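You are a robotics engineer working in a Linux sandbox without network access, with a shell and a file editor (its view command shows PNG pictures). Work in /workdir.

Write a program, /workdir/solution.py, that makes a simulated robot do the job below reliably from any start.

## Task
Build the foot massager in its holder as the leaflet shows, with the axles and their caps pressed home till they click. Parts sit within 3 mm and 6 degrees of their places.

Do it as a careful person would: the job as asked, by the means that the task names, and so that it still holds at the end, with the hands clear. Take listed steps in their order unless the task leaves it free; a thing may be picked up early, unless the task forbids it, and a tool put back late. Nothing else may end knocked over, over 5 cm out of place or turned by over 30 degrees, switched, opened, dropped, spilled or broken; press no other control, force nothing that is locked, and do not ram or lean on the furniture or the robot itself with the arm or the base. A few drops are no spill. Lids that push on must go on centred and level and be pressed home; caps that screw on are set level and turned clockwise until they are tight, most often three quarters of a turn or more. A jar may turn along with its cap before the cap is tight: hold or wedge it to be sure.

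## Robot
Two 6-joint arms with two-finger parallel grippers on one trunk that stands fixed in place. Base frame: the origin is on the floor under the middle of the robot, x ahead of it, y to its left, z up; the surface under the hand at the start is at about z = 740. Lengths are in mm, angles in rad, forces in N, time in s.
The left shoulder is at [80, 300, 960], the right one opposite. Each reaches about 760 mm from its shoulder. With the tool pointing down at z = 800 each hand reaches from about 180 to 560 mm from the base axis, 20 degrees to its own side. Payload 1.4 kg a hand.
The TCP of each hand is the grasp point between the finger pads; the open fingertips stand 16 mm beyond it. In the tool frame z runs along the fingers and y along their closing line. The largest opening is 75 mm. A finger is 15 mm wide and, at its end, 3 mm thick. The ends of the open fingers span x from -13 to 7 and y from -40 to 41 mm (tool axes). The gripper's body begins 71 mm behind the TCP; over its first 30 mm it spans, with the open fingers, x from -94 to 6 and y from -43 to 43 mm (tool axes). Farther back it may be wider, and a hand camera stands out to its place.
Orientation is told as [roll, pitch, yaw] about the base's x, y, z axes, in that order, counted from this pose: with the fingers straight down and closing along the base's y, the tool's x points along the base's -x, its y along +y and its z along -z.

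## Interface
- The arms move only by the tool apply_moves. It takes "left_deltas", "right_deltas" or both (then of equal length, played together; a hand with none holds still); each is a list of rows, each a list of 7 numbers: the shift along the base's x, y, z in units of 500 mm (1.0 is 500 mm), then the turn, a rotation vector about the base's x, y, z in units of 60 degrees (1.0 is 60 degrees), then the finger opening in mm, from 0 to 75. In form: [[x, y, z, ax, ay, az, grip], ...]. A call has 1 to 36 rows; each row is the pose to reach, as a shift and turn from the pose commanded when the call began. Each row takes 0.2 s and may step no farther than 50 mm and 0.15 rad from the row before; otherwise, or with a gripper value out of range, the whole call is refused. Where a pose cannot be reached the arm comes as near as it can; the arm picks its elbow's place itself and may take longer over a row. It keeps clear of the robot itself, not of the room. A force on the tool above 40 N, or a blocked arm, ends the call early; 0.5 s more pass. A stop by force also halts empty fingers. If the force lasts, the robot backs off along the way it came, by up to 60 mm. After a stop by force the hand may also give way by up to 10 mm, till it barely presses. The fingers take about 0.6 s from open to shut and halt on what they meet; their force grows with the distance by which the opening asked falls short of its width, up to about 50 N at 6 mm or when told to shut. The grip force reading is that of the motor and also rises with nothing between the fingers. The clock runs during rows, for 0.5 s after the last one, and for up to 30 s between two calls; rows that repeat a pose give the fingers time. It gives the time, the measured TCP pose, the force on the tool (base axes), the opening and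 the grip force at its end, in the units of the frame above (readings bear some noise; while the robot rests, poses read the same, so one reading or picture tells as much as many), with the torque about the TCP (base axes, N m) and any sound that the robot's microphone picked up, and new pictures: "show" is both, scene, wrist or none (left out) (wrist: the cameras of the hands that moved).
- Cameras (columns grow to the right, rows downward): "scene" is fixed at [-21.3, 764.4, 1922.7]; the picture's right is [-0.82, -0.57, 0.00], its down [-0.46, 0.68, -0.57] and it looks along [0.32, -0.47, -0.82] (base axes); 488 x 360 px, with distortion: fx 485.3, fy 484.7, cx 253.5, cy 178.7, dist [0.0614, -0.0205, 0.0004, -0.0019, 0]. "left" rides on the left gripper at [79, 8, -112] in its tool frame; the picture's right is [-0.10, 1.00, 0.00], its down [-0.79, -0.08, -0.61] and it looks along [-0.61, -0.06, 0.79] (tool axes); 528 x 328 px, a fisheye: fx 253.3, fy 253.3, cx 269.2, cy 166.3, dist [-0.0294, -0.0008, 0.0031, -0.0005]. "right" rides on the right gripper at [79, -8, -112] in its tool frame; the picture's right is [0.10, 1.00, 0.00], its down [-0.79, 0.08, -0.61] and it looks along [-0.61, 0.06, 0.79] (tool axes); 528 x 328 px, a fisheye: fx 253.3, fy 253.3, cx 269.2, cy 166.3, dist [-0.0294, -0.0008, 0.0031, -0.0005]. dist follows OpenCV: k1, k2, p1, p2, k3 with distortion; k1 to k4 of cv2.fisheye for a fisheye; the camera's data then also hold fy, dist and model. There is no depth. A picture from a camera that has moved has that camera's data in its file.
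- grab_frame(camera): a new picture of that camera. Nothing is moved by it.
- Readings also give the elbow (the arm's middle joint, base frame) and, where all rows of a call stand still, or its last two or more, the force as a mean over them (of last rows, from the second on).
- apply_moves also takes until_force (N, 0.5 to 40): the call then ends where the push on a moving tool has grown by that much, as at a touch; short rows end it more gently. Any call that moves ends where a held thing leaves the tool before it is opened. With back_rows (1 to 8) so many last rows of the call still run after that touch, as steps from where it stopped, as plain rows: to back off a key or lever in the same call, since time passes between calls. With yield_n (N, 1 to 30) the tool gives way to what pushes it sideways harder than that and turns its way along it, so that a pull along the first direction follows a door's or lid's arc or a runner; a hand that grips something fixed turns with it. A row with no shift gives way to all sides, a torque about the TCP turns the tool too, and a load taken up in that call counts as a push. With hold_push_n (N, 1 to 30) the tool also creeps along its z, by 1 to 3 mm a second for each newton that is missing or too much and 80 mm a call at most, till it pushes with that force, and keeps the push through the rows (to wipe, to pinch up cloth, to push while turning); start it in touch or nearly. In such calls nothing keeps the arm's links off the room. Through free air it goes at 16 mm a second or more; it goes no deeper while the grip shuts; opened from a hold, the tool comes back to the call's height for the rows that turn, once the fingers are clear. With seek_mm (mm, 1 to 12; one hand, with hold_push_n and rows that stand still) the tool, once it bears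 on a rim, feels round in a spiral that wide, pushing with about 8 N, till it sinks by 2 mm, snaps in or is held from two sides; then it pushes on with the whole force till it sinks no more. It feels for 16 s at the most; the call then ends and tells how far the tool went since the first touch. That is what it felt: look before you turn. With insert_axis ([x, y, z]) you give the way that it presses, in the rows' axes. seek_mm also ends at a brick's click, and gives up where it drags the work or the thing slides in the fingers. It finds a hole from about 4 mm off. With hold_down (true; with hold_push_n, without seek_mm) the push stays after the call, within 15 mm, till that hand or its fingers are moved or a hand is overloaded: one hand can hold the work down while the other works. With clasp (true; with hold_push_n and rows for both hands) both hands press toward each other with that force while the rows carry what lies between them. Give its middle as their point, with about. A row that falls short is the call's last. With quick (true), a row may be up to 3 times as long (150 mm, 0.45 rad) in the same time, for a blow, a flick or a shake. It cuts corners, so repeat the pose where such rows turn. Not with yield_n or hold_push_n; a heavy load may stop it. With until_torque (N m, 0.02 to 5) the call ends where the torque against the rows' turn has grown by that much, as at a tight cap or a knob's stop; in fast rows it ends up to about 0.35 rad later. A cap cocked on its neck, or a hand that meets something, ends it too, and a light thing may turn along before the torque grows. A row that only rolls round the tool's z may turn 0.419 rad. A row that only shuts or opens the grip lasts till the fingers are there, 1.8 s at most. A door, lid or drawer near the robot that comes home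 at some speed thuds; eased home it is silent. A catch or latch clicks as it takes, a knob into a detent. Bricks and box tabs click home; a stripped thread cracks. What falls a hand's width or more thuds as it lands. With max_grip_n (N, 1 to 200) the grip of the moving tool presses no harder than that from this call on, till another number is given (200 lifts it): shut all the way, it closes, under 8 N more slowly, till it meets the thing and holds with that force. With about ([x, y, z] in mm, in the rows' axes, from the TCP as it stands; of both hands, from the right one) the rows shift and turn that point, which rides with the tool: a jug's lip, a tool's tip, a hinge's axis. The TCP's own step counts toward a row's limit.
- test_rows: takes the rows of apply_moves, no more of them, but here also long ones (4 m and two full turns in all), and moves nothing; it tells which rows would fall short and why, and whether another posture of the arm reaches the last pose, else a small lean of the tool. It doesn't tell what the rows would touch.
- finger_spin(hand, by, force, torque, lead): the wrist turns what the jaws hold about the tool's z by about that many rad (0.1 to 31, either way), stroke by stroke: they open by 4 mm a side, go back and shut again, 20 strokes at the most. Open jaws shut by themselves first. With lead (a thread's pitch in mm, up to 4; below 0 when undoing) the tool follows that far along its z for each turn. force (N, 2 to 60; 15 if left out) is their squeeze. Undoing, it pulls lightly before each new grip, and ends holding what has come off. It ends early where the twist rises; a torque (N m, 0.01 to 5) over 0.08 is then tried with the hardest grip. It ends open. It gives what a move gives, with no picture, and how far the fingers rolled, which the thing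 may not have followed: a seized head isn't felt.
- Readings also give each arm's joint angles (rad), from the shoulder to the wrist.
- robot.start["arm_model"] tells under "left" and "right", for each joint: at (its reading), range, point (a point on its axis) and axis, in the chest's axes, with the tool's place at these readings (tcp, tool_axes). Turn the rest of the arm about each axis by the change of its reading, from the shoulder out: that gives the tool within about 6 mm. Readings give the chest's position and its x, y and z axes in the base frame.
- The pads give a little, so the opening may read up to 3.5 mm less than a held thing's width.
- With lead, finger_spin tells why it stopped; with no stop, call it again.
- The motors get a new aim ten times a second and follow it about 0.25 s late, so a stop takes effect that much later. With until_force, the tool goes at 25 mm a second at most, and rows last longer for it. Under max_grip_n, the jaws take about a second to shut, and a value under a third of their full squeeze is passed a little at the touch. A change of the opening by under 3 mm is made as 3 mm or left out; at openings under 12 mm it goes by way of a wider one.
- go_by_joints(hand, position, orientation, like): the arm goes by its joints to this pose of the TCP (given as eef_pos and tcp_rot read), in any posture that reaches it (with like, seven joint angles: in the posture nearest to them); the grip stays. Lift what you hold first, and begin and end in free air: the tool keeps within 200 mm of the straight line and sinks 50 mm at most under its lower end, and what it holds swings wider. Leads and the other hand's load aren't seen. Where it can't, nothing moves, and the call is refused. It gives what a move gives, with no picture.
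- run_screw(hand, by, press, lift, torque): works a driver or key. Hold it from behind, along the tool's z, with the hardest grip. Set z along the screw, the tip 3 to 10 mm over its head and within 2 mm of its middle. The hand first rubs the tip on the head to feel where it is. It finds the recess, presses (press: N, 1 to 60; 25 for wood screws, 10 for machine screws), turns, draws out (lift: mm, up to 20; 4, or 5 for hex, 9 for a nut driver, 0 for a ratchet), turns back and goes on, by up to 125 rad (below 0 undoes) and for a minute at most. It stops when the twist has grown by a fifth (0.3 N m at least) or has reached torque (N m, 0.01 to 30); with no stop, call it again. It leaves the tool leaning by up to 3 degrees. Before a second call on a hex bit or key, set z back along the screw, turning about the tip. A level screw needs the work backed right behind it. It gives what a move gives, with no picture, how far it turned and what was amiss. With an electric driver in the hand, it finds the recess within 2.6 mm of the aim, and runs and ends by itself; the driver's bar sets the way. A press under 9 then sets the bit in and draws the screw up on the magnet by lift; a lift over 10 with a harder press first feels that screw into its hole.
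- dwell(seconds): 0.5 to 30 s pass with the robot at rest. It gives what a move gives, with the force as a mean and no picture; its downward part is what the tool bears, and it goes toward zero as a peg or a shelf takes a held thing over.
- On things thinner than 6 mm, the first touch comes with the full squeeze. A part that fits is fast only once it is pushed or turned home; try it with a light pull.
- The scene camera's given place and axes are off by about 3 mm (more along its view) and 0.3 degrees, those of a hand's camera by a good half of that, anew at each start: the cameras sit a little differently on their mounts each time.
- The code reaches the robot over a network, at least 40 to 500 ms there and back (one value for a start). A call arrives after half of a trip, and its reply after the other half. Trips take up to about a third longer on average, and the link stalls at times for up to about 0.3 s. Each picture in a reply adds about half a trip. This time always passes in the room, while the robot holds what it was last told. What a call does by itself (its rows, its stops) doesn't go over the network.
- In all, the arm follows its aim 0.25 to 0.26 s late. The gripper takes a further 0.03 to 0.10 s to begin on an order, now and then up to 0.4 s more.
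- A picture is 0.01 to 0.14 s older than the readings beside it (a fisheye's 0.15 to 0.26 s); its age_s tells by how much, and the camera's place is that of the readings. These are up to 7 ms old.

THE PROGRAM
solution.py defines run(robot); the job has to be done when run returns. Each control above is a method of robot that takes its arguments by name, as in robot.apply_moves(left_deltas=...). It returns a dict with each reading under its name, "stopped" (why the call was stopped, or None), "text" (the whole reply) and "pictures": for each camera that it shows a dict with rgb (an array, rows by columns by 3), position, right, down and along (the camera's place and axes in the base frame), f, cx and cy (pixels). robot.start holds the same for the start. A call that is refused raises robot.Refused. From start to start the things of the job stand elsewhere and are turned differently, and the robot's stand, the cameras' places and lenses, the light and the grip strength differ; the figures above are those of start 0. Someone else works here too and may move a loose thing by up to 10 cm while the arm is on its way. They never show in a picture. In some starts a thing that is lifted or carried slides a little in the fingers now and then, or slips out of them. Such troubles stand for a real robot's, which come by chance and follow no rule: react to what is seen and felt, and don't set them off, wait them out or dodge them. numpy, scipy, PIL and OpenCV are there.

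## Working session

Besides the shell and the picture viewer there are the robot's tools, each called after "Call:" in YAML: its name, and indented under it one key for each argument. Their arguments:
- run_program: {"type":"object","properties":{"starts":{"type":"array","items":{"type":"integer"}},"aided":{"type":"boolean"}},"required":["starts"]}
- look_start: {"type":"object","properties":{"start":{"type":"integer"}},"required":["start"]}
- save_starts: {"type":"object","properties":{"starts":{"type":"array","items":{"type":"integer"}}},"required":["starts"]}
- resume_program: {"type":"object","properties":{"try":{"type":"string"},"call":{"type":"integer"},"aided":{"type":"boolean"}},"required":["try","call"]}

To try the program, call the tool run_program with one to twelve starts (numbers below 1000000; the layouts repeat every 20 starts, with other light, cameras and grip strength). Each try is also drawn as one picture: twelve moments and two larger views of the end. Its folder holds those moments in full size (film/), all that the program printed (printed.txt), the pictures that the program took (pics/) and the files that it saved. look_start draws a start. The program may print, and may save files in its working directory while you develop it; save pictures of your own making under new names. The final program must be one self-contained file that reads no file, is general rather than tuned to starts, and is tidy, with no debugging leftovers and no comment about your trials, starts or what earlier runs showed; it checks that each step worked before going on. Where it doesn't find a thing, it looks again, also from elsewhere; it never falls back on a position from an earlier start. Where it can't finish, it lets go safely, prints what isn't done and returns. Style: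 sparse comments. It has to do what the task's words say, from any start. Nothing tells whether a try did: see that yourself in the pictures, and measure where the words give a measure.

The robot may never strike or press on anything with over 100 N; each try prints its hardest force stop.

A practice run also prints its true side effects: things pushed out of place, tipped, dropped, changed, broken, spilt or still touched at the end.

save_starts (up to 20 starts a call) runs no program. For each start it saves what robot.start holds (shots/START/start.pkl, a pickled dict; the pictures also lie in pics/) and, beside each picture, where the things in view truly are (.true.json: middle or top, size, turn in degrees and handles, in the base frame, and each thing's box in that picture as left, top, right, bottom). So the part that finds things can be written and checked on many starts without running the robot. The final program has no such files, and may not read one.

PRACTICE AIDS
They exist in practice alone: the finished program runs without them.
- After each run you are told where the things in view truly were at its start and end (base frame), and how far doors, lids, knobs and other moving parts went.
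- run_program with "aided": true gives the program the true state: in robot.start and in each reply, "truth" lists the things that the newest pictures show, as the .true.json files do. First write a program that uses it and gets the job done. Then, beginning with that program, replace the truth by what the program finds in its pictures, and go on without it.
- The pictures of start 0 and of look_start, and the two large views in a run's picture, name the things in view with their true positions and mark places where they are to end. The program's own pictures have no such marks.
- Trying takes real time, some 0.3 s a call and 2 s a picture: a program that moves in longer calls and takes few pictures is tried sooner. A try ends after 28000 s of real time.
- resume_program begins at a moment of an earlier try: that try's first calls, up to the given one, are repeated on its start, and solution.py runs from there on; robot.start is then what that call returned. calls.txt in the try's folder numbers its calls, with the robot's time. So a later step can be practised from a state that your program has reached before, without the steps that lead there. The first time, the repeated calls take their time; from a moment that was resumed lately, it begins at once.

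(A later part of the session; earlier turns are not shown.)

```bash
cd /workdir && cat src/50*
```

```text
def lever(arm):
    """Carries a step (shift, turn) of a body over to a point of it that lies arm away."""
    out = np.eye(6)
    out[:3, 3:] = np.cross(arm, np.eye(3))
    return out


def search(score, covariance, first=3000):
    """The step with the best score, by rounds of ever narrower draws."""
    draw = np.random.default_rng(1)
    root = np.linalg.cholesky(covariance + 1e-12 * np.eye(len(covariance)))
    steps = np.zeros((1, len(root)))
    for count, scale in ((first, 1.2), (600, 0.35), (400, 0.18), (300, 0.09), (200, 0.05)):
        tries = steps[draw.integers(len(steps), size=count)] + scale * draw.normal(size=(count, len(root)))
        steps = np.vstack([steps, tries])
        worth = score(steps @ root.T) - 0.004 * norm(steps) ** 2
        steps = steps[np.argsort(-worth)[:12]]
    return root @ steps[0], worth.max()


class Thing:
    """A rigid body whose pose is kept relative to its parent: the room, another thing or a hand."""

    def __init__(self, kind, local, parent=None):
        self.kind, self.local, self.parent = kind, local, parent
        self.index, self.shade, self.support, self.clash = None, 0.0, 0.0, 0.0
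        self.seen, self.shown, self.strikes, self.tries = 0, 0, 0, 0

    @property
    def frame(self):
        return self.parent.frame @ self.local if self.parent else self.local

    @property
    def place(self):
        return self.frame[:3, 3]

    @property
    def gainsaid(self):
        """Whether the last pictures showed the cloth in its place; a glossy face may mirror some."""
        return self.clash > (0.5 if self.support > 0.6 else 0.2)

    def hulls(self):
        frame = self.frame
        return [carry(frame, hull) for hull in self.kind.hulls]

    def nudge(self, step):
        self.local = bump(self.local, step)

    def slope(self, size):
        rows = np.eye(size)[self.index]
        if self.parent:
            base = self.parent.frame
            rows = np.kron(np.eye(2), base[:3, :3]) @ rows + lever(self.place - base[:3, 3]) @ self.parent.slope(size)
        return rows


class Map:
    """The things, the scene camera and the faults of the arms, estimated together from outlines in pictures."""

    def __init__(self):
        self.bodies, self.things, self.arms, self.doubt = [], [], [], np.zeros((0, 0))
        self.racked, self.stand_heading = [-1, 0, 1], 0.0

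    def add(self, body, spread):
        body.index = len(self.doubt) + np.arange(len(spread))
        self.doubt = np.pad(self.doubt, (0, len(spread)))
        self.loosen(body, spread)
        self.bodies.append(body)
        if getattr(body, "kind", None):
            self.things.append(body)
        return body

    def remove(self, thing):
        children = [other for other in self.things if other.parent is thing]
        if thing.kind is STAND:
            self.racked = [round(axle.local[0, 3] / STAND_PITCH) for axle in children]
            self.stand_heading = heading(thing.frame)
        for child in children:
            self.remove(child)
        keep = np.setdiff1d(np.arange(len(self.doubt)), thing.index)
        self.doubt = self.doubt[np.ix_(keep, keep)]
        self.bodies.remove(thing)
        self.things.remove(thing)
        for body in self.bodies:
            body.index = np.searchsorted(keep, body.index)

    def loosen(self, body, spread):
        self.doubt[body.index, body.index] += np.square(spread)

    def fade(self, index, share):
        self.doubt[index] *= share
        self.doubt[:, index] *= share

    def put(self, thing, parent, local, spread):
        thing.parent, thing.local = parent, local
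        self.fade(thing.index, 0)
        self.loosen(thing, spread)

    def hand_over(self, thing, parent):
        size, frame = len(self.doubt), thing.frame
        before = thing.slope(size)
        thing.parent, thing.local = parent, inverse(parent.frame) @ frame if parent else frame
        after = thing.slope(size)
        own = after[:, thing.index].copy()
        after[:, thing.index] = 0
        change = np.eye(size)
        change[thing.index] = own.T @ (before - after)
        self.doubt = change @ self.doubt @ change.T

    def of(self, family):
        return [thing for thing in self.things if thing.kind.family == family]

    def relative(self, body, other):
        """How the pose of body as seen from other depends on the estimate."""
        size = len(self.doubt)
        return body.slope(size) - lever(body.frame[:3, 3] - other.frame[:3, 3]) @ other.slope(size)

    def nudge(self, step):
        for body in self.bodies:
            body.nudge(step[body.index])

    def stage(self, view):
        """Draws what the view should show: how many bodies cover each pixel, and where the robot hides them."""
        view.frame = view.mount.frame @ view.offset
        view.things = [thing for thing in self.things if view.covers(thing.hulls()[0])]
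        view.crowd, view.robot = np.zeros(view.shape, np.uint8), view.shelf()
        for thing in view.things:
            for hull in thing.hulls() if thing.kind is not LEAFLET else ():
                layer = np.zeros(view.shape, np.uint8)
                view.paint(layer, hull, 1)
                view.crowd += layer
        for arm in self.arms:
            for hull in arm.hulls(arm is view.mount):
                if view.covers(hull):
                    view.paint(view.robot, hull, 1, grow=2)

    def contour(self, view, thing):
        """Points of the thing's outline and holes that are open to view, with their outward directions."""
        frame, held = thing.frame, thing.parent is view.mount
        parts = [(hull, thing.kind.colour) for hull in thing.hulls()]
        if unit(view.eye - thing.place) @ frame[:3, 2] > 0.35:
            parts += [(carry(frame, hole), "hole") for hole in thing.kind.holes]
        for hull, look in parts:
            points, outward = outline(hull, view.eye, (1.5 if look == "hole" else 3.0) / view.focal[0])
            pixels = view.project(points)
            normals = unit(view.project(points + 0.1 * outward) - pixels)
            inner, outer = pixels - 2 * normals, pixels + 2.5 * normals
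            clear = view.pick(view.valid, inner) & view.pick(view.valid, outer) > 0
            clear &= held | (view.pick(view.robot, pixels) == 0)
            if look == "hole":
                clear &= held | (view.pick(view.crowd, pixels) <= len(thing.kind.hulls))
                clear &= np.ptp(pixels, axis=0).max() > 6
            else:
                clear &= (view.pick(view.crowd, outer) == 0) & (view.pick(view.crowd, inner) <= 1)
            if clear.sum() > 3:
                yield look, points[clear], outward[clear], pixels[clear], normals[clear]

    def vagueness(self, mount):
        """How the pose of a camera's mount beside the holder depends on the estimate, and its covariance."""
        holders = self.of("holder")
        rows = self.relative(mount, holders[0]) if holders else mount.slope(len(self.doubt))
        return rows, rows @ self.doubt @ rows.T

    def probes(self, view, things):
        """Points just inside and just outside the open outlines, more of them where these bend."""
        pairs = [np.zeros((2, 0, 3))]
        for thing in things:
            margin = min(0.02 * norm(thing.place - view.eye), thing.kind.block[1] / 2)
            for look, points, outward, _, normals in self.contour(view, thing):
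                way = np.cumsum(0.1 + np.minimum(norm(normals - np.roll(normals, 1, 0)), 0.8))
                some = np.searchsorted(way, np.arange(0.2, way[-1], 0.6))
                if look in ("wood", "red"):
                    pairs.append([points[some] + side * margin * outward[some] for side in (-1, 1)])
        return np.concatenate(pairs, 1)

    def register(self, views, body, spread):
        """Searches for a hand or a thing that is too far off for outlines to be traced; gives rows and their step."""
        hand, tests = body in self.arms, []
        for view in views:
            self.stage(view)
            image = view.wood.astype(np.float32) - view.blue - view.white
            if hand:
                things = [thing for thing in view.things if view.mount is body and thing.parent not in self.arms]
            else:
                things, own = [body] * (body in view.things), np.zeros(view.shape, np.uint8)
                view.paint(own, body.hulls()[0], 1)
                image *= view.crowd <= own
            pairs = self.probes(view, things)
            if pairs.shape[1] > 4:
                tests.append((view, cv2.GaussianBlur(image, (0, 0), 2.5), pairs[:, ::pairs.shape[1] // 150 + 1]))

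        def score(steps):
            moved = (body.frame @ inverse(bump(body.frame, steps)) if hand
                     else body.parent.frame @ bump(body.local, steps) @ inverse(body.frame))
            worth = 0
            for view, image, pairs in tests:
                within, beside = (view.pick(image, view.project(carry(moved, points))) for points in pairs)
                worth += (np.minimum(within, 0) + np.maximum(within, 0) * np.maximum(-beside, 0) * 2).mean(1)
            return worth

        if not tests:
            return None
        rows = self.vagueness(body)[0] if hand else np.eye(len(self.doubt))[body.index]
        more = rows[:, body.index] * spread
        step, worth = search(score, rows @ self.doubt @ rows.T + more @ more.T)
        if worth < score(np.zeros((1, 6)))[0] + 0.15:
            return None
        self.loosen(body, spread)
        return rows, step

    def trace(self, view, thing, doubt, slack):
        """The offsets of the thing's edges in the view from where they are expected, and their slopes."""
        rows = self.relative(thing, view.mount)
        vague = rows @ doubt @ rows.T
        slopes, offsets, count = [], [], 0
        for look, points, outward, pixels, normals in self.contour(view, thing):
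            pull = np.stack([((view.project(points + 0.1 * way) - pixels) * normals).sum(1) * 10
                             for way in np.eye(3)], 1)
            slope = np.c_[pull, np.cross(points - thing.place, pull)]
            reach = min(2.5 * np.sqrt(np.einsum("ni,ij,nj->n", slope, vague, slope).mean()) + slack, 14)
            offset, found = view.edges(pixels, normals, reach if thing.seen else min(reach, slack + 2), look)
            slopes.append(np.c_[slope, np.eye(2)[int(look == "hole")] + 0 * pixels][found])
            offsets.append(offset[found])
            count += len(found)
        return (rows, np.vstack(slopes), np.concatenate(offsets), count) if count else None

    def fit(self, views, only=None, astray=()):
        """Fits the estimate to the views; astray names bodies that may be far off, each with how far."""
        def gain(doubt, rows):
            return doubt @ rows.T @ inverse(rows @ doubt @ rows.T + np.diag(np.repeat([0.04, 1e-6], 3)))

        size = len(self.doubt)
        total, leads = np.zeros(size), []
        for rows, step in filter(None, (self.register(views, body, spread) for body, spread in astray)):
            step = gain(self.doubt, rows) @ step
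            self.nudge(step)
            total += step
            leads.append(rows)
        prior = doubt = self.doubt
        for rows in leads:
            doubt = doubt - 0.9 * gain(doubt, rows) @ rows @ doubt
        for slack in (3.0, 3.0, 2.2, 1.8):
            traces = []
            for view in views:
                self.stage(view)
                traces += [(view, thing, self.trace(view, thing, doubt, slack))
                           for thing in view.things if not only or thing in only]
            traces = [(view, thing, *found) for view, thing, found in traces if found]
            step = np.zeros(size)
            for scale in (2 * slack, slack, slack / 2, slack / 3):
                info, pull = np.zeros((size, size)), np.zeros(size)
                for view, thing, rows, slope, offset, _ in traces:
                    if len(offset) < 4:
                        continue
                    weight = 4 / (1 + ((offset - slope[:, :6] @ (rows @ step)) / scale) ** 2) ** 2
                    a, b = slope.T * weight @ slope, slope.T * weight @ offset
                    pixel = norm(thing.place - view.eye) / view.focal[0]
                    shift = np.hypot(0.12, 0.2 * pixel)
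                    flaws = np.r_[np.full(3, shift), np.full(3, shift / max(thing.kind.block)), 0.4, 0.5]
                    share = np.eye(8) - a @ inverse(a + np.diag(flaws ** -2.0))
                    used = np.flatnonzero(rows.any(0))
                    info[np.ix_(used, used)] += rows[:, used].T @ (share @ a)[:6, :6] @ rows[:, used]
                    pull += rows.T @ (share @ b)[:6]
                doubt = np.linalg.solve(np.eye(size) + prior @ info, prior)
                step = doubt @ (pull + info @ total) - total
            self.nudge(step)
            total += step
        self.doubt = (doubt + doubt.T) / 2
        for thing in only or self.things:
            thing.support, thing.clash, thing.shown = 0.0, 0.0, 0
        for view, thing, rows, slope, offset, count in traces:
            close = np.sum(np.abs(offset - slope[:, :6] @ (rows @ step)) < 1.3)
            thing.support, thing.shown = max(thing.support, close / max(count, 12)), max(thing.shown, count)
        for view in views:
            self.stage(view)
            for thing in view.things:
                if not only or thing in only:
                    self.judge(view, thing)

    @staticmethod
    def bare(view, thing, margin):
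        """The share of the thing's outline, taken margin pixels inside, at which the view shows the table cloth."""
        hull = thing.hulls()[0]
        if not view.covers(hull):
            return None
        points, outward = outline(hull, view.eye, 3.0 / view.focal[0])
        pixel = norm(thing.place - view.eye) / view.focal[0]
        inner = view.project(points - min(margin * pixel, thing.kind.block[1]) * outward)
        clear = view.pick(view.valid, inner) > 0
        if thing.parent is not view.mount:
            clear &= view.pick(view.robot, inner) == 0
        return view.pick(view.blue, inner[clear]).mean() if clear.sum() >= max(6, 0.3 * len(clear)) else None

    def judge(self, view, thing):
        """Notes how far the picture gainsays the thing, and whether it is of light or dark wood."""
        bare = self.bare(view, thing, 2.5)
        if bare is None:
            return
        thing.clash = max(thing.clash, bare)
        thing.seen += thing.support > 0.4
        if thing.kind.family in SHADES and not thing.parent and bare < 0.15 and unit(view.eye - thing.place)[2] > 0.6:
            points, outward = outline(thing.hulls()[0], view.eye, 2.0 / view.focal[0])
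            top = thing.hulls()[0].mean(0)
            top[2] = 2 * top[2] - TABLE
            face = top + (points - top) * [0.55, 0.55, 0]
            inner, outer = view.project(face), view.project(points + 12 * outward)
            clear = (view.pick(view.blue | ~view.valid, inner, 1) == 0) & (view.pick(view.robot, inner) == 0)
            own = inner[clear & (view.pick(view.crowd, inner) == 1)]
            cloth = view.pick(view.light, outer)[view.pick(view.blue, outer) > 0]
            if len(own) > 5 and len(cloth) > 5:
                red, green, blue = (np.percentile(view.pick(plane, own), 60) for plane in cv2.split(view.rgb))
                hue = (green - blue) / max(red - blue, 5)
                light = np.log(((red + green + blue) / 3 + 1) ** 2 / np.percentile(cloth, 70) / view.cloth)
                thing.shade += np.clip((hue - 0.52) / 0.1 + (light - 0.15) / 0.8, -1.5, 1.5)
                thing.kind = SHADES[thing.kind.family][int(thing.shade > 0)]

    @staticmethod
    def fringe(view, thing):
        """The share of the thing's outline that borders on wood which nothing accounts for."""
        points, outward = outline(thing.hulls()[0], view.eye, 2.0 / view.focal[0])
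        outer = view.project(points + 3.5 * norm(thing.place - view.eye) / view.focal[0] * outward)
        return np.mean(view.pick(view.wood & (cv2.dilate(view.crowd, np.ones((3, 3))) == 0) & (view.robot == 0), outer))

    def detect(self, views, patterns):
        """Adds what lies on the table in one of the views, is not known yet and is gainsaid by none of them."""
        found, added = [], {}
        for view in views:
            self.stage(view)
            found += [(worth, kind, frame, view) for worth, kind, frame in self.sightings(view, patterns)]
        for worth, kind, frame, view in sorted(found, key=lambda entry: -entry[0]):
            if kind is STAND and np.cos(heading(frame) - self.stand_heading) < 0:
                frame = frame @ standing(0, 0, np.pi, 0)
            thing = Thing(kind, frame)
            middle = kind.hulls[0].mean(0)
            core = carry(frame, middle + (kind.hulls[0][::3] - middle) * [[[0.2]], [[0.5]], [[0.8]]]).reshape(-1, 3)
            if (len(self.of(kind.family)) >= STOCK[kind.family] + SURPLUS * (kind not in FITTINGS)
                    or np.mean(view.pick(view.crowd | view.robot * (kind is not HOLDER), view.project(core)) > 0) > 0.5
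                    or any(block_distance(carry(inverse(other.frame), core), other.kind.block).min() < 0
                           for other in self.things if other.parent not in self.arms)
                    or any((self.bare(other, thing, 5) or 0) > 0.5 for other in views)):
                continue
            added[self.add(thing, [60, 60, 0.15, 0.002, 0.002, 0.2])] = view
            for k in self.racked if kind is STAND else ():
                self.add(Thing(AXLE, pose([k * STAND_PITCH, 0, 8]), thing), [0.7, 0.7, 0.2, 0.015, 0.015, 0])
            for other in views:
                self.stage(other)
        if added:
            self.fit(views, [thing for thing in self.things if thing in added or thing.parent in added])
        for thing, view in added.items():
            if thing.support < 0.3 or self.fringe(view, thing) > 0.25:
                self.remove(thing)

    def sightings(self, view, patterns):
        known = cv2.dilate(view.crowd, np.ones((3, 3), np.uint8))
        for leaflet in self.of("leaflet"):
            view.paint(known, leaflet.hulls()[0], 1)
        for colour, own in (("wood", view.wood & ~view.red), ("red", view.red)):
            free = (cv2.dilate(own.astype(np.uint8), np.ones((3, 3), np.uint8)) > 0) & ~view.blue & (known == 0)
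            count, labels = cv2.connectedComponents(cv2.morphologyEx(free.astype(np.uint8), cv2.MORPH_OPEN, np.ones((3, 3))))
            for label in range(1, count):
                pixels = np.argwhere(labels == label)[:, ::-1]
                spots = view.on_plane(pixels, TABLE + 12)
                near = (spots[:, 0] > 140) & (spots[:, 0] < 760) & (np.abs(spots[:, 1]) < 760)
                near &= unit(view.eye - spots)[:, 2] > 0.45
                for kind, rests in patterns if near.sum() > 8 else ():
                    if kind.colour == colour:
                        yield from self.match(view, kind, rests, pixels[near], spots[near].mean(0), free)

    @staticmethod
    def match(view, kind, rests, pixels, spot, free):
        """Slides the outline of the kind, in each of its resting poses, over a patch of pixels."""
        middle = kind.hulls[0].mean(0)
        for rest in rests:
            centre = carry(rest, middle)
            frame = shifted(rest, np.r_[spot[:2] - centre[:2], TABLE])
            points, outward = outline(carry(frame, kind.hulls[0]), view.eye, 0.004)
            rim = view.project(points)
            area = cv2.contourArea(rim.astype(np.float32))
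            if len(pixels) < 0.2 * area:
                return
            some = np.linspace(0, len(rim), 32, endpoint=False).astype(int)
            normals = unit(view.project(points + 0.1 * outward) - rim)[some]
            rim = rim[some] - view.project(carry(frame, middle))
            margin = min(max(1.6, 0.08 * np.sqrt(area)), 0.2 * norm(rim).min() + 1)
            tries = pixels[(pixels % max(int(margin / 1.4), 1) == 0).all(1)]
            inner, outer, core = (tries[:, None] + ring for ring in (rim - margin * normals, rim + margin * normals, rim / 2))
            worth = (view.pick(free, inner) * (0.35 + 0.65 * view.pick(view.blue, outer)) - 0.3 * view.pick(free, outer)
                     - view.pick(view.blue, inner) - view.pick(view.blue, core)).mean(1)
            while len(worth) and worth.max() > 0.5:
                best = tries[worth.argmax()]
                at = view.on_plane(best, TABLE + centre[2])
                yield worth.max() + 0.5 * (kind.block[0] > 50), kind, shifted(rest, np.r_[at[:2] - centre[:2], TABLE])
                worth[norm(tries - best) < 0.6 * np.sqrt(area)] = 0

    def find_leaflet(self, view, holder):
        """Looks behind the holder for the white foot and sides of the leaflet on the cloth."""
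        foot, side = np.linspace(-200, 200, 15), np.linspace(10, 90, 5)
        inner = carry(LEAFLET_SLOPE, np.vstack([grid((7,), foot, (0,)), grid(side, (-205, 205), (0,))]))
        outer = np.vstack([grid((-8,), foot, (0,)), carry(LEAFLET_SLOPE, grid(side, (-220, 220), (0,)))])
        guess = np.array([holder.place[0] + 220, holder.place[1] + 60, 0])
        white, blue = (cv2.GaussianBlur(mask.astype(np.float32), (0, 0), 1.2) for mask in (view.white, view.blue))

        def score(steps):
            within, beside = (view.project(carry(standing(*(guess + steps).T), points)) for points in (inner, outer))
            return (view.pick(white, within) * (0.3 + 0.7 * view.pick(blue, beside)) - view.pick(blue, within)).mean(1)

        step, worth = search(score, np.diag([25.0, 70.0, 0.09]) ** 2, 8000)
        if worth > 0.55:
            self.add(Thing(LEAFLET, standing(*(guess + step)) @ LEAFLET_SLOPE), [6, 10, 0.5, 0.002, 0.01, 0.02])
```

```bash
cd /workdir && cat src/60* src/70*
```

```text
FRICTION = np.array([0.0065, 0.013, 0.0095, 0.016, 0.015, 0.019])
WOBBLE = np.array([0.9, 0.9, 0.9, 0.003, 0.003, 0.003])
STICTION = np.array([1.1, 1.3, 1.5, 1.3, 1.9, 1.1])
SELF_SPAN = np.array([1, 1, 1, 150, 150, 150])
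SHOULDER, UPPER_BALLS = np.eye(6)[1], 5


def camera_frame(picture):
    axes = np.array([picture["right"], picture["down"], picture["along"]], float).T
    return pose(picture["position"], Rotation.from_matrix(axes).as_matrix())


class Arm(Linkage):
    """One arm: its readings, where its hand truly is, and rows that lead each joint by its friction."""

    def __init__(self, side, start):
        super().__init__(-1 if side == "left" else 1)
        self.side, self.index, self.load, self.grip = side, None, None, 75.0
        self.play, self.wobble, self.aim, self.adrift = np.zeros(6), np.zeros(6), None, False
        self.stiction = np.tile(STICTION, (2, 1))
        self.read(start)
        self.camera = inverse(self.reading) @ camera_frame(start["pictures"][side])

    def read(self, reply):
        side = self.side
        rot = Rotation.from_euler("xyz", reply[side + "_tcp_rot"]).as_matrix()
        self.width, self.force = reply[side + "_gripper_width"], np.array(reply[side + "_force"], float)
        self.reckon(pose(reply[side + "_eef_pos"], rot @ DOWN), np.delete(reply[side + "_joint angles"], 2))

    def reckon(self, reading, q):
        weight = np.array([6, 6, 6, 2000, 2000, 2000])
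        slope = np.vstack([self.jacobian(q) * weight[:, None], 3000 * np.eye(6)])
        self.q = q + np.linalg.lstsq(slope, np.r_[gap(reading, self.forward(q)) * weight, np.zeros(6)], None)[0]
        self.reading, self.aim = reading, self.q.copy() if self.aim is None else self.aim
        self.play = np.clip((self.aim - self.q) / self.drag(self.q), -1, 1)
        self.nudge(np.zeros(len(self.faults) + 6))

    def drag(self, q):
        """How far each moving joint trails its aim."""
        return FRICTION + 0.12 * np.abs(self.weight(q)) / JOINT_STIFFNESS

    def nudge(self, step):
        self.faults, self.wobble = self.faults + step[:-6], self.wobble + step[-6:]
        self.frame = bump(self.truly(self.q, self.play), self.wobble)
        self.angles = self.q + self.faults[21:] * self.play
        self.rates = None

    def slope(self, size):
        if self.rates is None:
            tries = self.truly(self.q, self.play, self.faults + np.diag(FAULT_SPREAD) * 0.01)
            self.rates = np.c_[gap(tries, self.truly(self.q, self.play)).T / (FAULT_SPREAD * 0.01), np.eye(6)]
        rows = np.zeros((6, size))
        rows[:, self.index] = self.rates
        return rows

    def hulls(self, from_hand):
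        """What of the arm may hide things in a picture."""
        hulls = [carry(self.frame, hull) for hull in hand_hulls(self.width)]
        if not from_hand:
            cube = grid(*[(-32, 32)] * 3)
            joints = [*self.chain(self.q)[1][1:5], carry(self.frame, [-44, 0, -100])]
            hulls += [np.vstack([a + cube, b + cube]) for a, b in zip(joints, joints[1:])]
            hulls.append(carry(self.frame, grid((0, 102), (-20, 20), (-137, -107))))
        return hulls

    def balls(self, q, opening, load=None):
        """Centres and radii of spheres that cover the upper arm, the forearm, the hand and its load."""
        hand = hand_balls(opening, self.sign)
        if load is not None:
            hand = np.vstack([hand, load])
        joints = self.chain(q)[1]
        links = [joints[..., k, :] + share * (joints[..., k + 1, :] - joints[..., k, :])
                 for k, count in ((1, UPPER_BALLS), (2, 6), (3, 2)) for share in np.arange(count) / count]
        centres = np.concatenate([np.stack(links + [joints[..., 4, :]], -2), carry(self.truly(q), hand[:, :3])], -2)
        return centres, np.r_[np.full(len(links) + 1, 52), hand[:, 3]]

    def might(self, q):
        """For each posture, the hardest push whose aim is free and near enough not to count as a blocked arm."""
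        forces = np.arange(12, 43, 2)
        aims = self.pushing(q, forces[:, None, None]).reshape(-1, 6)
        strain = gap(self.forward(aims), np.tile(self.forward(q), (len(forces), 1, 1)))
        centres, radii = self.balls(aims, 30)
        some = ((radii > 10) | (np.arange(len(radii)) % 6 == 0)) & (np.arange(len(radii)) >= UPPER_BALLS)
        room = np.min([(block_distance(carry(inverse(frame), centres[:, some]), block) - radii[some]).min(1)
                       for frame, block in FIXTURES], 0)
        good = (norm(strain[:, :3]) < 205) & (norm(strain[:, 3:]) < 0.68) & (room > 14) & (self.leeway(aims) > 0.03)
        return 10 + 2 * np.cumprod(good.reshape(len(forces), -1), 0).sum(0)

    def holds(self, kind):
        return -6 < self.width - 2 * kind.block[1] < 3

    def load_balls(self):
        return gripped(self.load.kind, self.load.local) if self.load else None

    def line(self, goal):
        """Postures along the straight way to the true pose goal."""
        step = gap(goal, self.frame)
        shares = np.linspace(0, 1, int(norm(step * SELF_SPAN) / 5) + 2)[1:, None]
        return self.posture(bump(self.frame, shares * step - self.wobble))

    def aims(self, postures):
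        """What to ask of the joints to pass through the postures; a joint that turns back first crosses its play."""
        aims, last, play = [self.aim], self.angles, self.play
        busy = np.abs(postures - last).max(0) > 0.15 * FRICTION
        for q, lead in zip(postures, self.drag(postures) - self.faults[21:]):
            play = np.where(busy & (np.abs(q - last) > 1e-4), np.sign(q - last), play * busy)
            aims += [last + lead * play, q + lead * play]
            last = q
        return np.array(aims)

    def spaced(self, aims, pace):
        """One aim for each row, at most pace mm apart."""
        frames = self.forward(aims)
        steps = gap(frames[1:], frames[:-1])
        way = np.r_[0, np.cumsum(np.maximum(norm(steps[:, :3]) / pace, norm(steps[:, 3:]) / 0.12) + 1e-9)]
        marks = np.linspace(0, way[-1], int(way[-1]) + 2)[1:]
        return np.stack([np.interp(marks, way, joint) for joint in aims.T], 1)

    def rows(self, aims):
        steps = gap(self.forward(aims), self.forward(self.aim)) / np.repeat([500, np.pi / 3], 3)
        return np.c_[steps, np.full(len(steps), self.grip)].tolist()

    def pulse(self, step):
        """Aims that jolt the joints over their friction by this small step and leave them without strain."""
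        way = np.sign(step)
        jolt = way * self.stiction[(way > 0) * 1, range(6)] * self.drag(self.q) + step * [1, 1.6, 1.6, 1.6, 2.2, 2]
        jolt /= max(1, *norm((self.jacobian(self.q) @ jolt).reshape(2, 3)) / [40, 0.11])
        slow = np.where(np.arange(6) == 0, jolt, step)
        return self.q + np.array([0 * step, jolt, slow, slow, step])

    def learn(self, step, went):
        short = (np.abs(step) - went * np.sign(step) + 0.002 * (went * np.sign(step) < 0.001)) * (step != 0)
        which = (step > 0) * 1, range(6)
        self.stiction[which] += np.clip(0.7 * short / self.drag(self.q), -0.25, 0.25)
        self.stiction = np.clip(self.stiction, 0.6 * STICTION, 1.5 * STICTION)


def gripped(kind, local):
    balls = kind_balls(kind)
    return np.c_[carry(local, balls[:, :3]), balls[:, 3]]
JERK = np.array([0.001, 0.002, 0.002, 0.002, 0.0015, 0.002])


class Rig:
    """The robot with its map: looking, and moving clear of what is known."""

    def __init__(self, robot):
        self.robot, self.map, self.sounds = robot, Map(), ""
        self.arms = self.map.arms = [Arm(side, robot.start) for side in ("left", "right")]
        for arm in self.arms:
            self.map.add(arm, np.r_[FAULT_SPREAD, WOBBLE])
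        self.scene = self.map.add(Thing(None, camera_frame(robot.start["pictures"]["scene"])), np.repeat([4, 0.006], 3))
        self.work = Thing(None, np.eye(4))
        self.draw = np.random.default_rng(0)

    def other(self, arm):
        return self.arms[arm is self.arms[0]]

    def view(self, mount):
        if mount is self.scene:
            return View(self.robot.grab_frame(camera="scene")["pictures"]["scene"], mount, np.eye(4))
        picture = self.robot.grab_frame(camera=mount.side)["pictures"][mount.side]
        mount.reckon(camera_frame(picture) @ inverse(mount.camera), mount.q)
        return View(picture, mount, mount.camera)

    def measure(self, *mounts):
        views = [self.view(mount) for mount in mounts]
        self.map.fit(views)
        return views

    def look(self, mount):
        """Takes a picture and brings the map up to date: what it gainsays goes, and what is new is added."""
        view, = self.measure(mount)
        if mount is not self.scene and not self.trusts(view):
            return
        for thing in [thing for thing in self.map.things if not thing.parent and thing is not self.work.parent]:
            thing.strikes = 0 if thing.support > 0.5 else thing.strikes + (thing.shown > 20 and thing.support < 0.3)
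            if (thing.clash > 0.2 or thing.strikes > 2) and thing.kind is not LEAFLET:
                self.map.remove(thing)
        self.map.detect([view], [(kind, rests) for kind, rests in UPRIGHT if not (kind in FITTINGS and self.map.of(kind.family))])
        if self.map.of("holder") and not self.map.of("leaflet"):
            self.map.find_leaflet(view, self.map.of("holder")[0])

    def trusts(self, view):
        votes = [1 if thing.support > 0.5 and thing.clash < 0.1 else -1 if thing.clash > 0.2 else 0
                 for thing in view.things if thing.parent not in self.arms]
        return sum(votes) >= 0 and np.trace(self.map.vagueness(view.mount)[1][3:, 3:]) < 0.015 ** 2

    def order(self, arm, aim, control, **arguments):
        try:
            reply = getattr(self.robot, control)(**arguments)
        except self.robot.Refused as why:
            raise Trouble(f"a move was refused ({why})") from why
        short = reply["stopped"] or ("out of reach" if "out of reach" in reply["text"] else None)
        before, arm.aim = arm.reading, aim
        for each in self.arms:
            each.read(reply)
        share = 0.97 * np.exp(-norm(gap(arm.reading, before) * SELF_SPAN) / 150)
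        arm.wobble *= share
        arm.nudge(np.zeros(len(arm.index)))
        self.map.fade(arm.index[-6:], share)
        self.map.loosen(arm, np.r_[0 * FAULT_SPREAD, WOBBLE * np.sqrt(1 - share ** 2)])
        self.sounds += str(reply.get("heard", ""))
        if short:
            arm.aim, arm.adrift = arm.q.copy(), True
            raise Trouble(f"the {arm.side} arm was stopped ({short})")

    def send(self, arm, aims, rest=1):
        if arm.adrift:
            self.anchor(arm)
        rows = arm.rows(aims)
        self.order(arm, aims[-1], "apply_moves", **{arm.side + "_deltas": rows + rows[-1:] * rest})

    def anchor(self, arm):
        """After a stop the commanded pose is not known; a move on the spot sets it anew."""
        frame = arm.forward(arm.q)
        with contextlib.suppress(Trouble):
            self.order(arm, arm.q.copy(), "go_by_joints", hand=arm.side, position=frame[:3, 3].tolist(),
                       orientation=Rotation.from_matrix(frame[:3, :3] @ DOWN).as_euler("xyz").tolist(),
                       like=np.insert(arm.q, 2, 0).tolist())
        arm.adrift = False

    def ease(self, arm):
        self.send(arm, arm.spaced(np.array([arm.aim, arm.q]), 15))

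    def drive(self, arm, postures, pace=30):
        aims = arm.spaced(arm.aims(postures), pace)
        for part in np.array_split(aims, (len(aims) + 32) // 33):
            self.send(arm, part)
            if np.any(np.abs(arm.aim - arm.q) > 2 * arm.drag(arm.q) + 0.025):
                self.ease(arm)
                raise Trouble(f"the {arm.side} arm was held back")

    def glide(self, arm, goal, pace=15):
        """Moves the hand straight to the goal, or as far as it reaches."""
        postures = arm.line(goal)
        postures = postures[np.cumprod(arm.leeway(postures) > min(arm.leeway(arm.angles) - 0.005, 0.03)) > 0]
        if len(postures):
            self.drive(arm, postures, pace)

    def settle(self, arm, goal, point, slack, along=None):
        """Edges the hand on, with the fewest joints, until its point (tool frame) is within slack of the goal's.

        What lies along the given step counts only as height. Tells how many moves it took.
        """
        sets = grid(*[(0, 1)] * 6)[1:]
        count = np.eye(6) if along is None else np.eye(6) - np.outer(along / along[2] - np.eye(6)[2], np.eye(6)[2])
        for moves in range(14):
            measure = count @ lever(arm.frame[:3, :3] @ point) / slack[:, None]
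            miss = measure @ gap(goal, arm.frame)
            if norm(miss) < 1 + 0.07 * moves:
                break
            slope = measure @ arm.jacobian(arm.q)
            steps = sets * (np.linalg.pinv(slope * sets[:, None]) @ miss)
            cost = norm(steps @ slope.T - miss) ** 2 + sets @ (norm(slope.T) * JERK) ** 2
            step = steps[cost.argmin()]
            step, before = step * min(1, 0.02 / np.abs(step).max()), arm.q
            self.send(arm, arm.pulse(step), rest=0)
            arm.learn(step, arm.q - before)
        return moves

    def grip(self, arm, opening):
        arm.grip = float(opening)
        try:
            self.send(arm, arm.aim[None])
        except Trouble:
            self.send(arm, arm.aim[None])

    def clearance(self, arm, q, opening, load=None, skip=(), extra=(), alone=False, floor=TABLE):
        """For each posture, the least distance of the arm and its load from anything else."""
        centres, radii = arm.balls(q, int(opening), load)
        own = len(radii) - (0 if load is None else len(load))
        least = (centres[..., 2] - radii + 12 * (radii < 5))[:, :own].min(1) - floor
        blocks = [(thing.frame, thing.kind.block) for thing in self.map.things
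                  if thing not in skip and thing.parent not in (self.arms if alone else [arm])]
        for frame, block in [*blocks, *extra, *FIXTURES]:
            back = inverse(frame)
            rough = block_distance(carry(back, centres[:, ::12]), block).min(1)
            near = rough < least.clip(max=60) + 150
            if near.any():
                least[near] = np.minimum(least[near], (block_distance(carry(back, centres[near]), block) - radii).min(1))
        if not alone:
            other = self.other(arm)
            theirs, sizes = other.balls(other.angles, int(other.width))
            big = sizes > 8.5
            theirs, sizes = np.vstack([theirs[big], other.frame[:3, 3]]), np.r_[sizes[big], 25 + other.width / 2]
            big = radii > 4
            near = np.flatnonzero(cdist(centres[:, :14].reshape(-1, 3), theirs[::4]).reshape(len(q), -1).min(1) < 290)
            for k in near:
                least[k] = min(least[k], (cdist(centres[k, big], theirs) - sizes - radii[big, None]).min() - 42)
        return least

    def route(self, arm, goal):
        """Postures that lead to the goal, by way of at most three others, with room to spare."""
        start, load = arm.angles, arm.load_balls()
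        ends = self.clearance(arm, np.array([start, goal]), arm.width, load, floor=TABLE + 30)

        def eased(q, rise, back):
            frame = arm.forward(q)
            inward = unit((arm.base - frame[:3, 3]) * [1, 1, 0])
            return arm.backward(shifted(frame, rise * UP + back * inward))

        options = [[]]
        for _ in range(150):
            top, back = self.draw.uniform(830, 1130), self.draw.uniform(0, 1, 2) ** 2 * 260
            vias = [eased(q, max(top - arm.forward(q)[2, 3], 0), b) for q, b in zip((start, goal), back)]
            perch = self.perch(arm, np.degrees(self.draw.normal((start[0] + goal[0]) / 2, 0.3)), np.degrees(goal[5] / 2))
            options += [vias, [vias[0]], [vias[1]], [(vias[0] + vias[1]) / 2], [vias[0], perch, vias[1]]]
        options = [np.array([start, *vias, goal]) for vias in options]
        options = [corners for corners in options if len(corners) == 2 or arm.leeway(corners[1:-1]).min() > 0.06]
        spans = [norm(np.diff(corners, axis=0) * [450, 450, 350, 220, 180, 130]) for corners in options]
        best, best_room = None, -1e9
        order = np.argsort([span.sum() + 40 * len(span) for span in spans])
        for k in order[np.unique(np.r_[0, np.linspace(0, len(order) - 1, 90)].astype(int))]:
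            way = np.r_[0, np.cumsum(spans[k] + 1e-6)]
            marks = np.union1d(np.linspace(0, way[-1], int(way[-1] / 22) + 2), way)
            postures = np.stack([np.interp(marks, way, joint) for joint in options[k].T], 1)
            wanted = np.minimum(np.minimum(ends[0] + 0.12 * marks, ends[1] + 0.12 * (way[-1] - marks)) - 1.5, 28)
            room = (self.clearance(arm, postures, arm.width, load, floor=TABLE + 30) - wanted).min()
            if room > best_room:
                best, best_room = postures[1:], room
            if room > 0:
                break
        if best_room < -8:
            raise Blocked(f"the {arm.side} arm has no free way")
        return best

    def travel(self, arm, goal):
        """Moves the arm to a posture; the other one makes way if it has to."""
        try:
            postures = self.route(arm, goal)
        except Blocked:
            self.park(self.other(arm))
            postures = self.route(arm, goal)
        self.drive(arm, postures)

    def park(self, arm, waist=-25):
        if np.abs(arm.angles - self.perch(arm, waist)).max() < 0.05:
            return
        try:
            self.drive(arm, self.route(arm, self.perch(arm, waist)))
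        except Blocked:
            for each in (self.other(arm), arm):
                self.drive(each, self.route(each, self.perch(each, waist if each is arm else -25)))

    def asides(self, arm):
        """Two perches, well apart, that hide the least of the table from the scene camera."""
        waists = np.arange(-80, 21, 10)
        spots = grid(np.arange(220, 641, 35), np.arange(-560, 561, 40), (TABLE + 20,))
        centres, radii = arm.balls(np.array([self.perch(arm, waist) for waist in waists]), 75)
        misses = norm(np.cross(centres[:, radii > 10, None] - self.scene.place, unit(spots - self.scene.place)))
        hidden = (misses < radii[radii > 10, None] + 10).any(1) @ np.exp(-(spots[:, 1] / 450) ** 2) + np.abs(waists + 25) / 50
        best = waists[hidden.argmin()]
        return best, waists[(hidden + 1e3 * (np.abs(waists - best) < 45)).argmin()]

    def perch(self, arm, waist, roll=0.0):
        """A high posture near the shoulder, turned toward the middle by waist."""
        q = arm.backward(pose(arm.base + [270, 0, 85], tool(0, 14)))
        return q + np.radians([waist, 0, 0, 0, 0, roll])

    @staticmethod
    def apart(arm, q, avoid):
        centres, radii = arm.balls(q, int(arm.width))
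        return all((cdist(centres, theirs) - sizes - radii[:, None]).min() > 75 for theirs, sizes in avoid)

    def observe(self, arm, targets, worth, avoid=()):
        """Takes the camera to the free place of most worth that shows all the targets, if there is one."""
        q = self.draw.uniform([-1.2, -0.6, 0.7, 0, 0.9, -1.85], [1.5, 1.3, 2.8, 1.45, 2.25, 1.85], (40000, 6))
        q[:, 3] = np.pi - q[:, 1] - q[:, 2] - q[:, 3]
        q = np.vstack([arm.angles, q[arm.leeway(q) > 0.1]])
        cameras = arm.truly(q) @ arm.camera
        eyes = cameras[:, None, :3, 3]
        rays = unit((targets - eyes) @ cameras[:, :3, :3])
        shows = (rays[..., 2] > 0.64) & (rays[..., 1] > -0.5) & ((rays[..., 1] < -0.06) | (np.abs(rays[..., 0]) > 0.6))
        merit = worth(eyes[:, 0]) + 0.7 * (np.arange(len(q)) == 0)
        order = np.flatnonzero((shows & ~shelved(eyes, targets - eyes)).all(1))
        order = order[np.argsort(-merit[order])][:600]
        free = (k for k in order if self.apart(arm, q[k], avoid) and self.clearance(arm, q[k:k + 1], arm.width)[0] > 25)
        for k in itertools.islice(free, 4):
            try:
                if k:
                    self.drive(arm, self.route(arm, q[k]))
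                    self.ease(arm)
                return True
            except Blocked:
                pass
        return False
```

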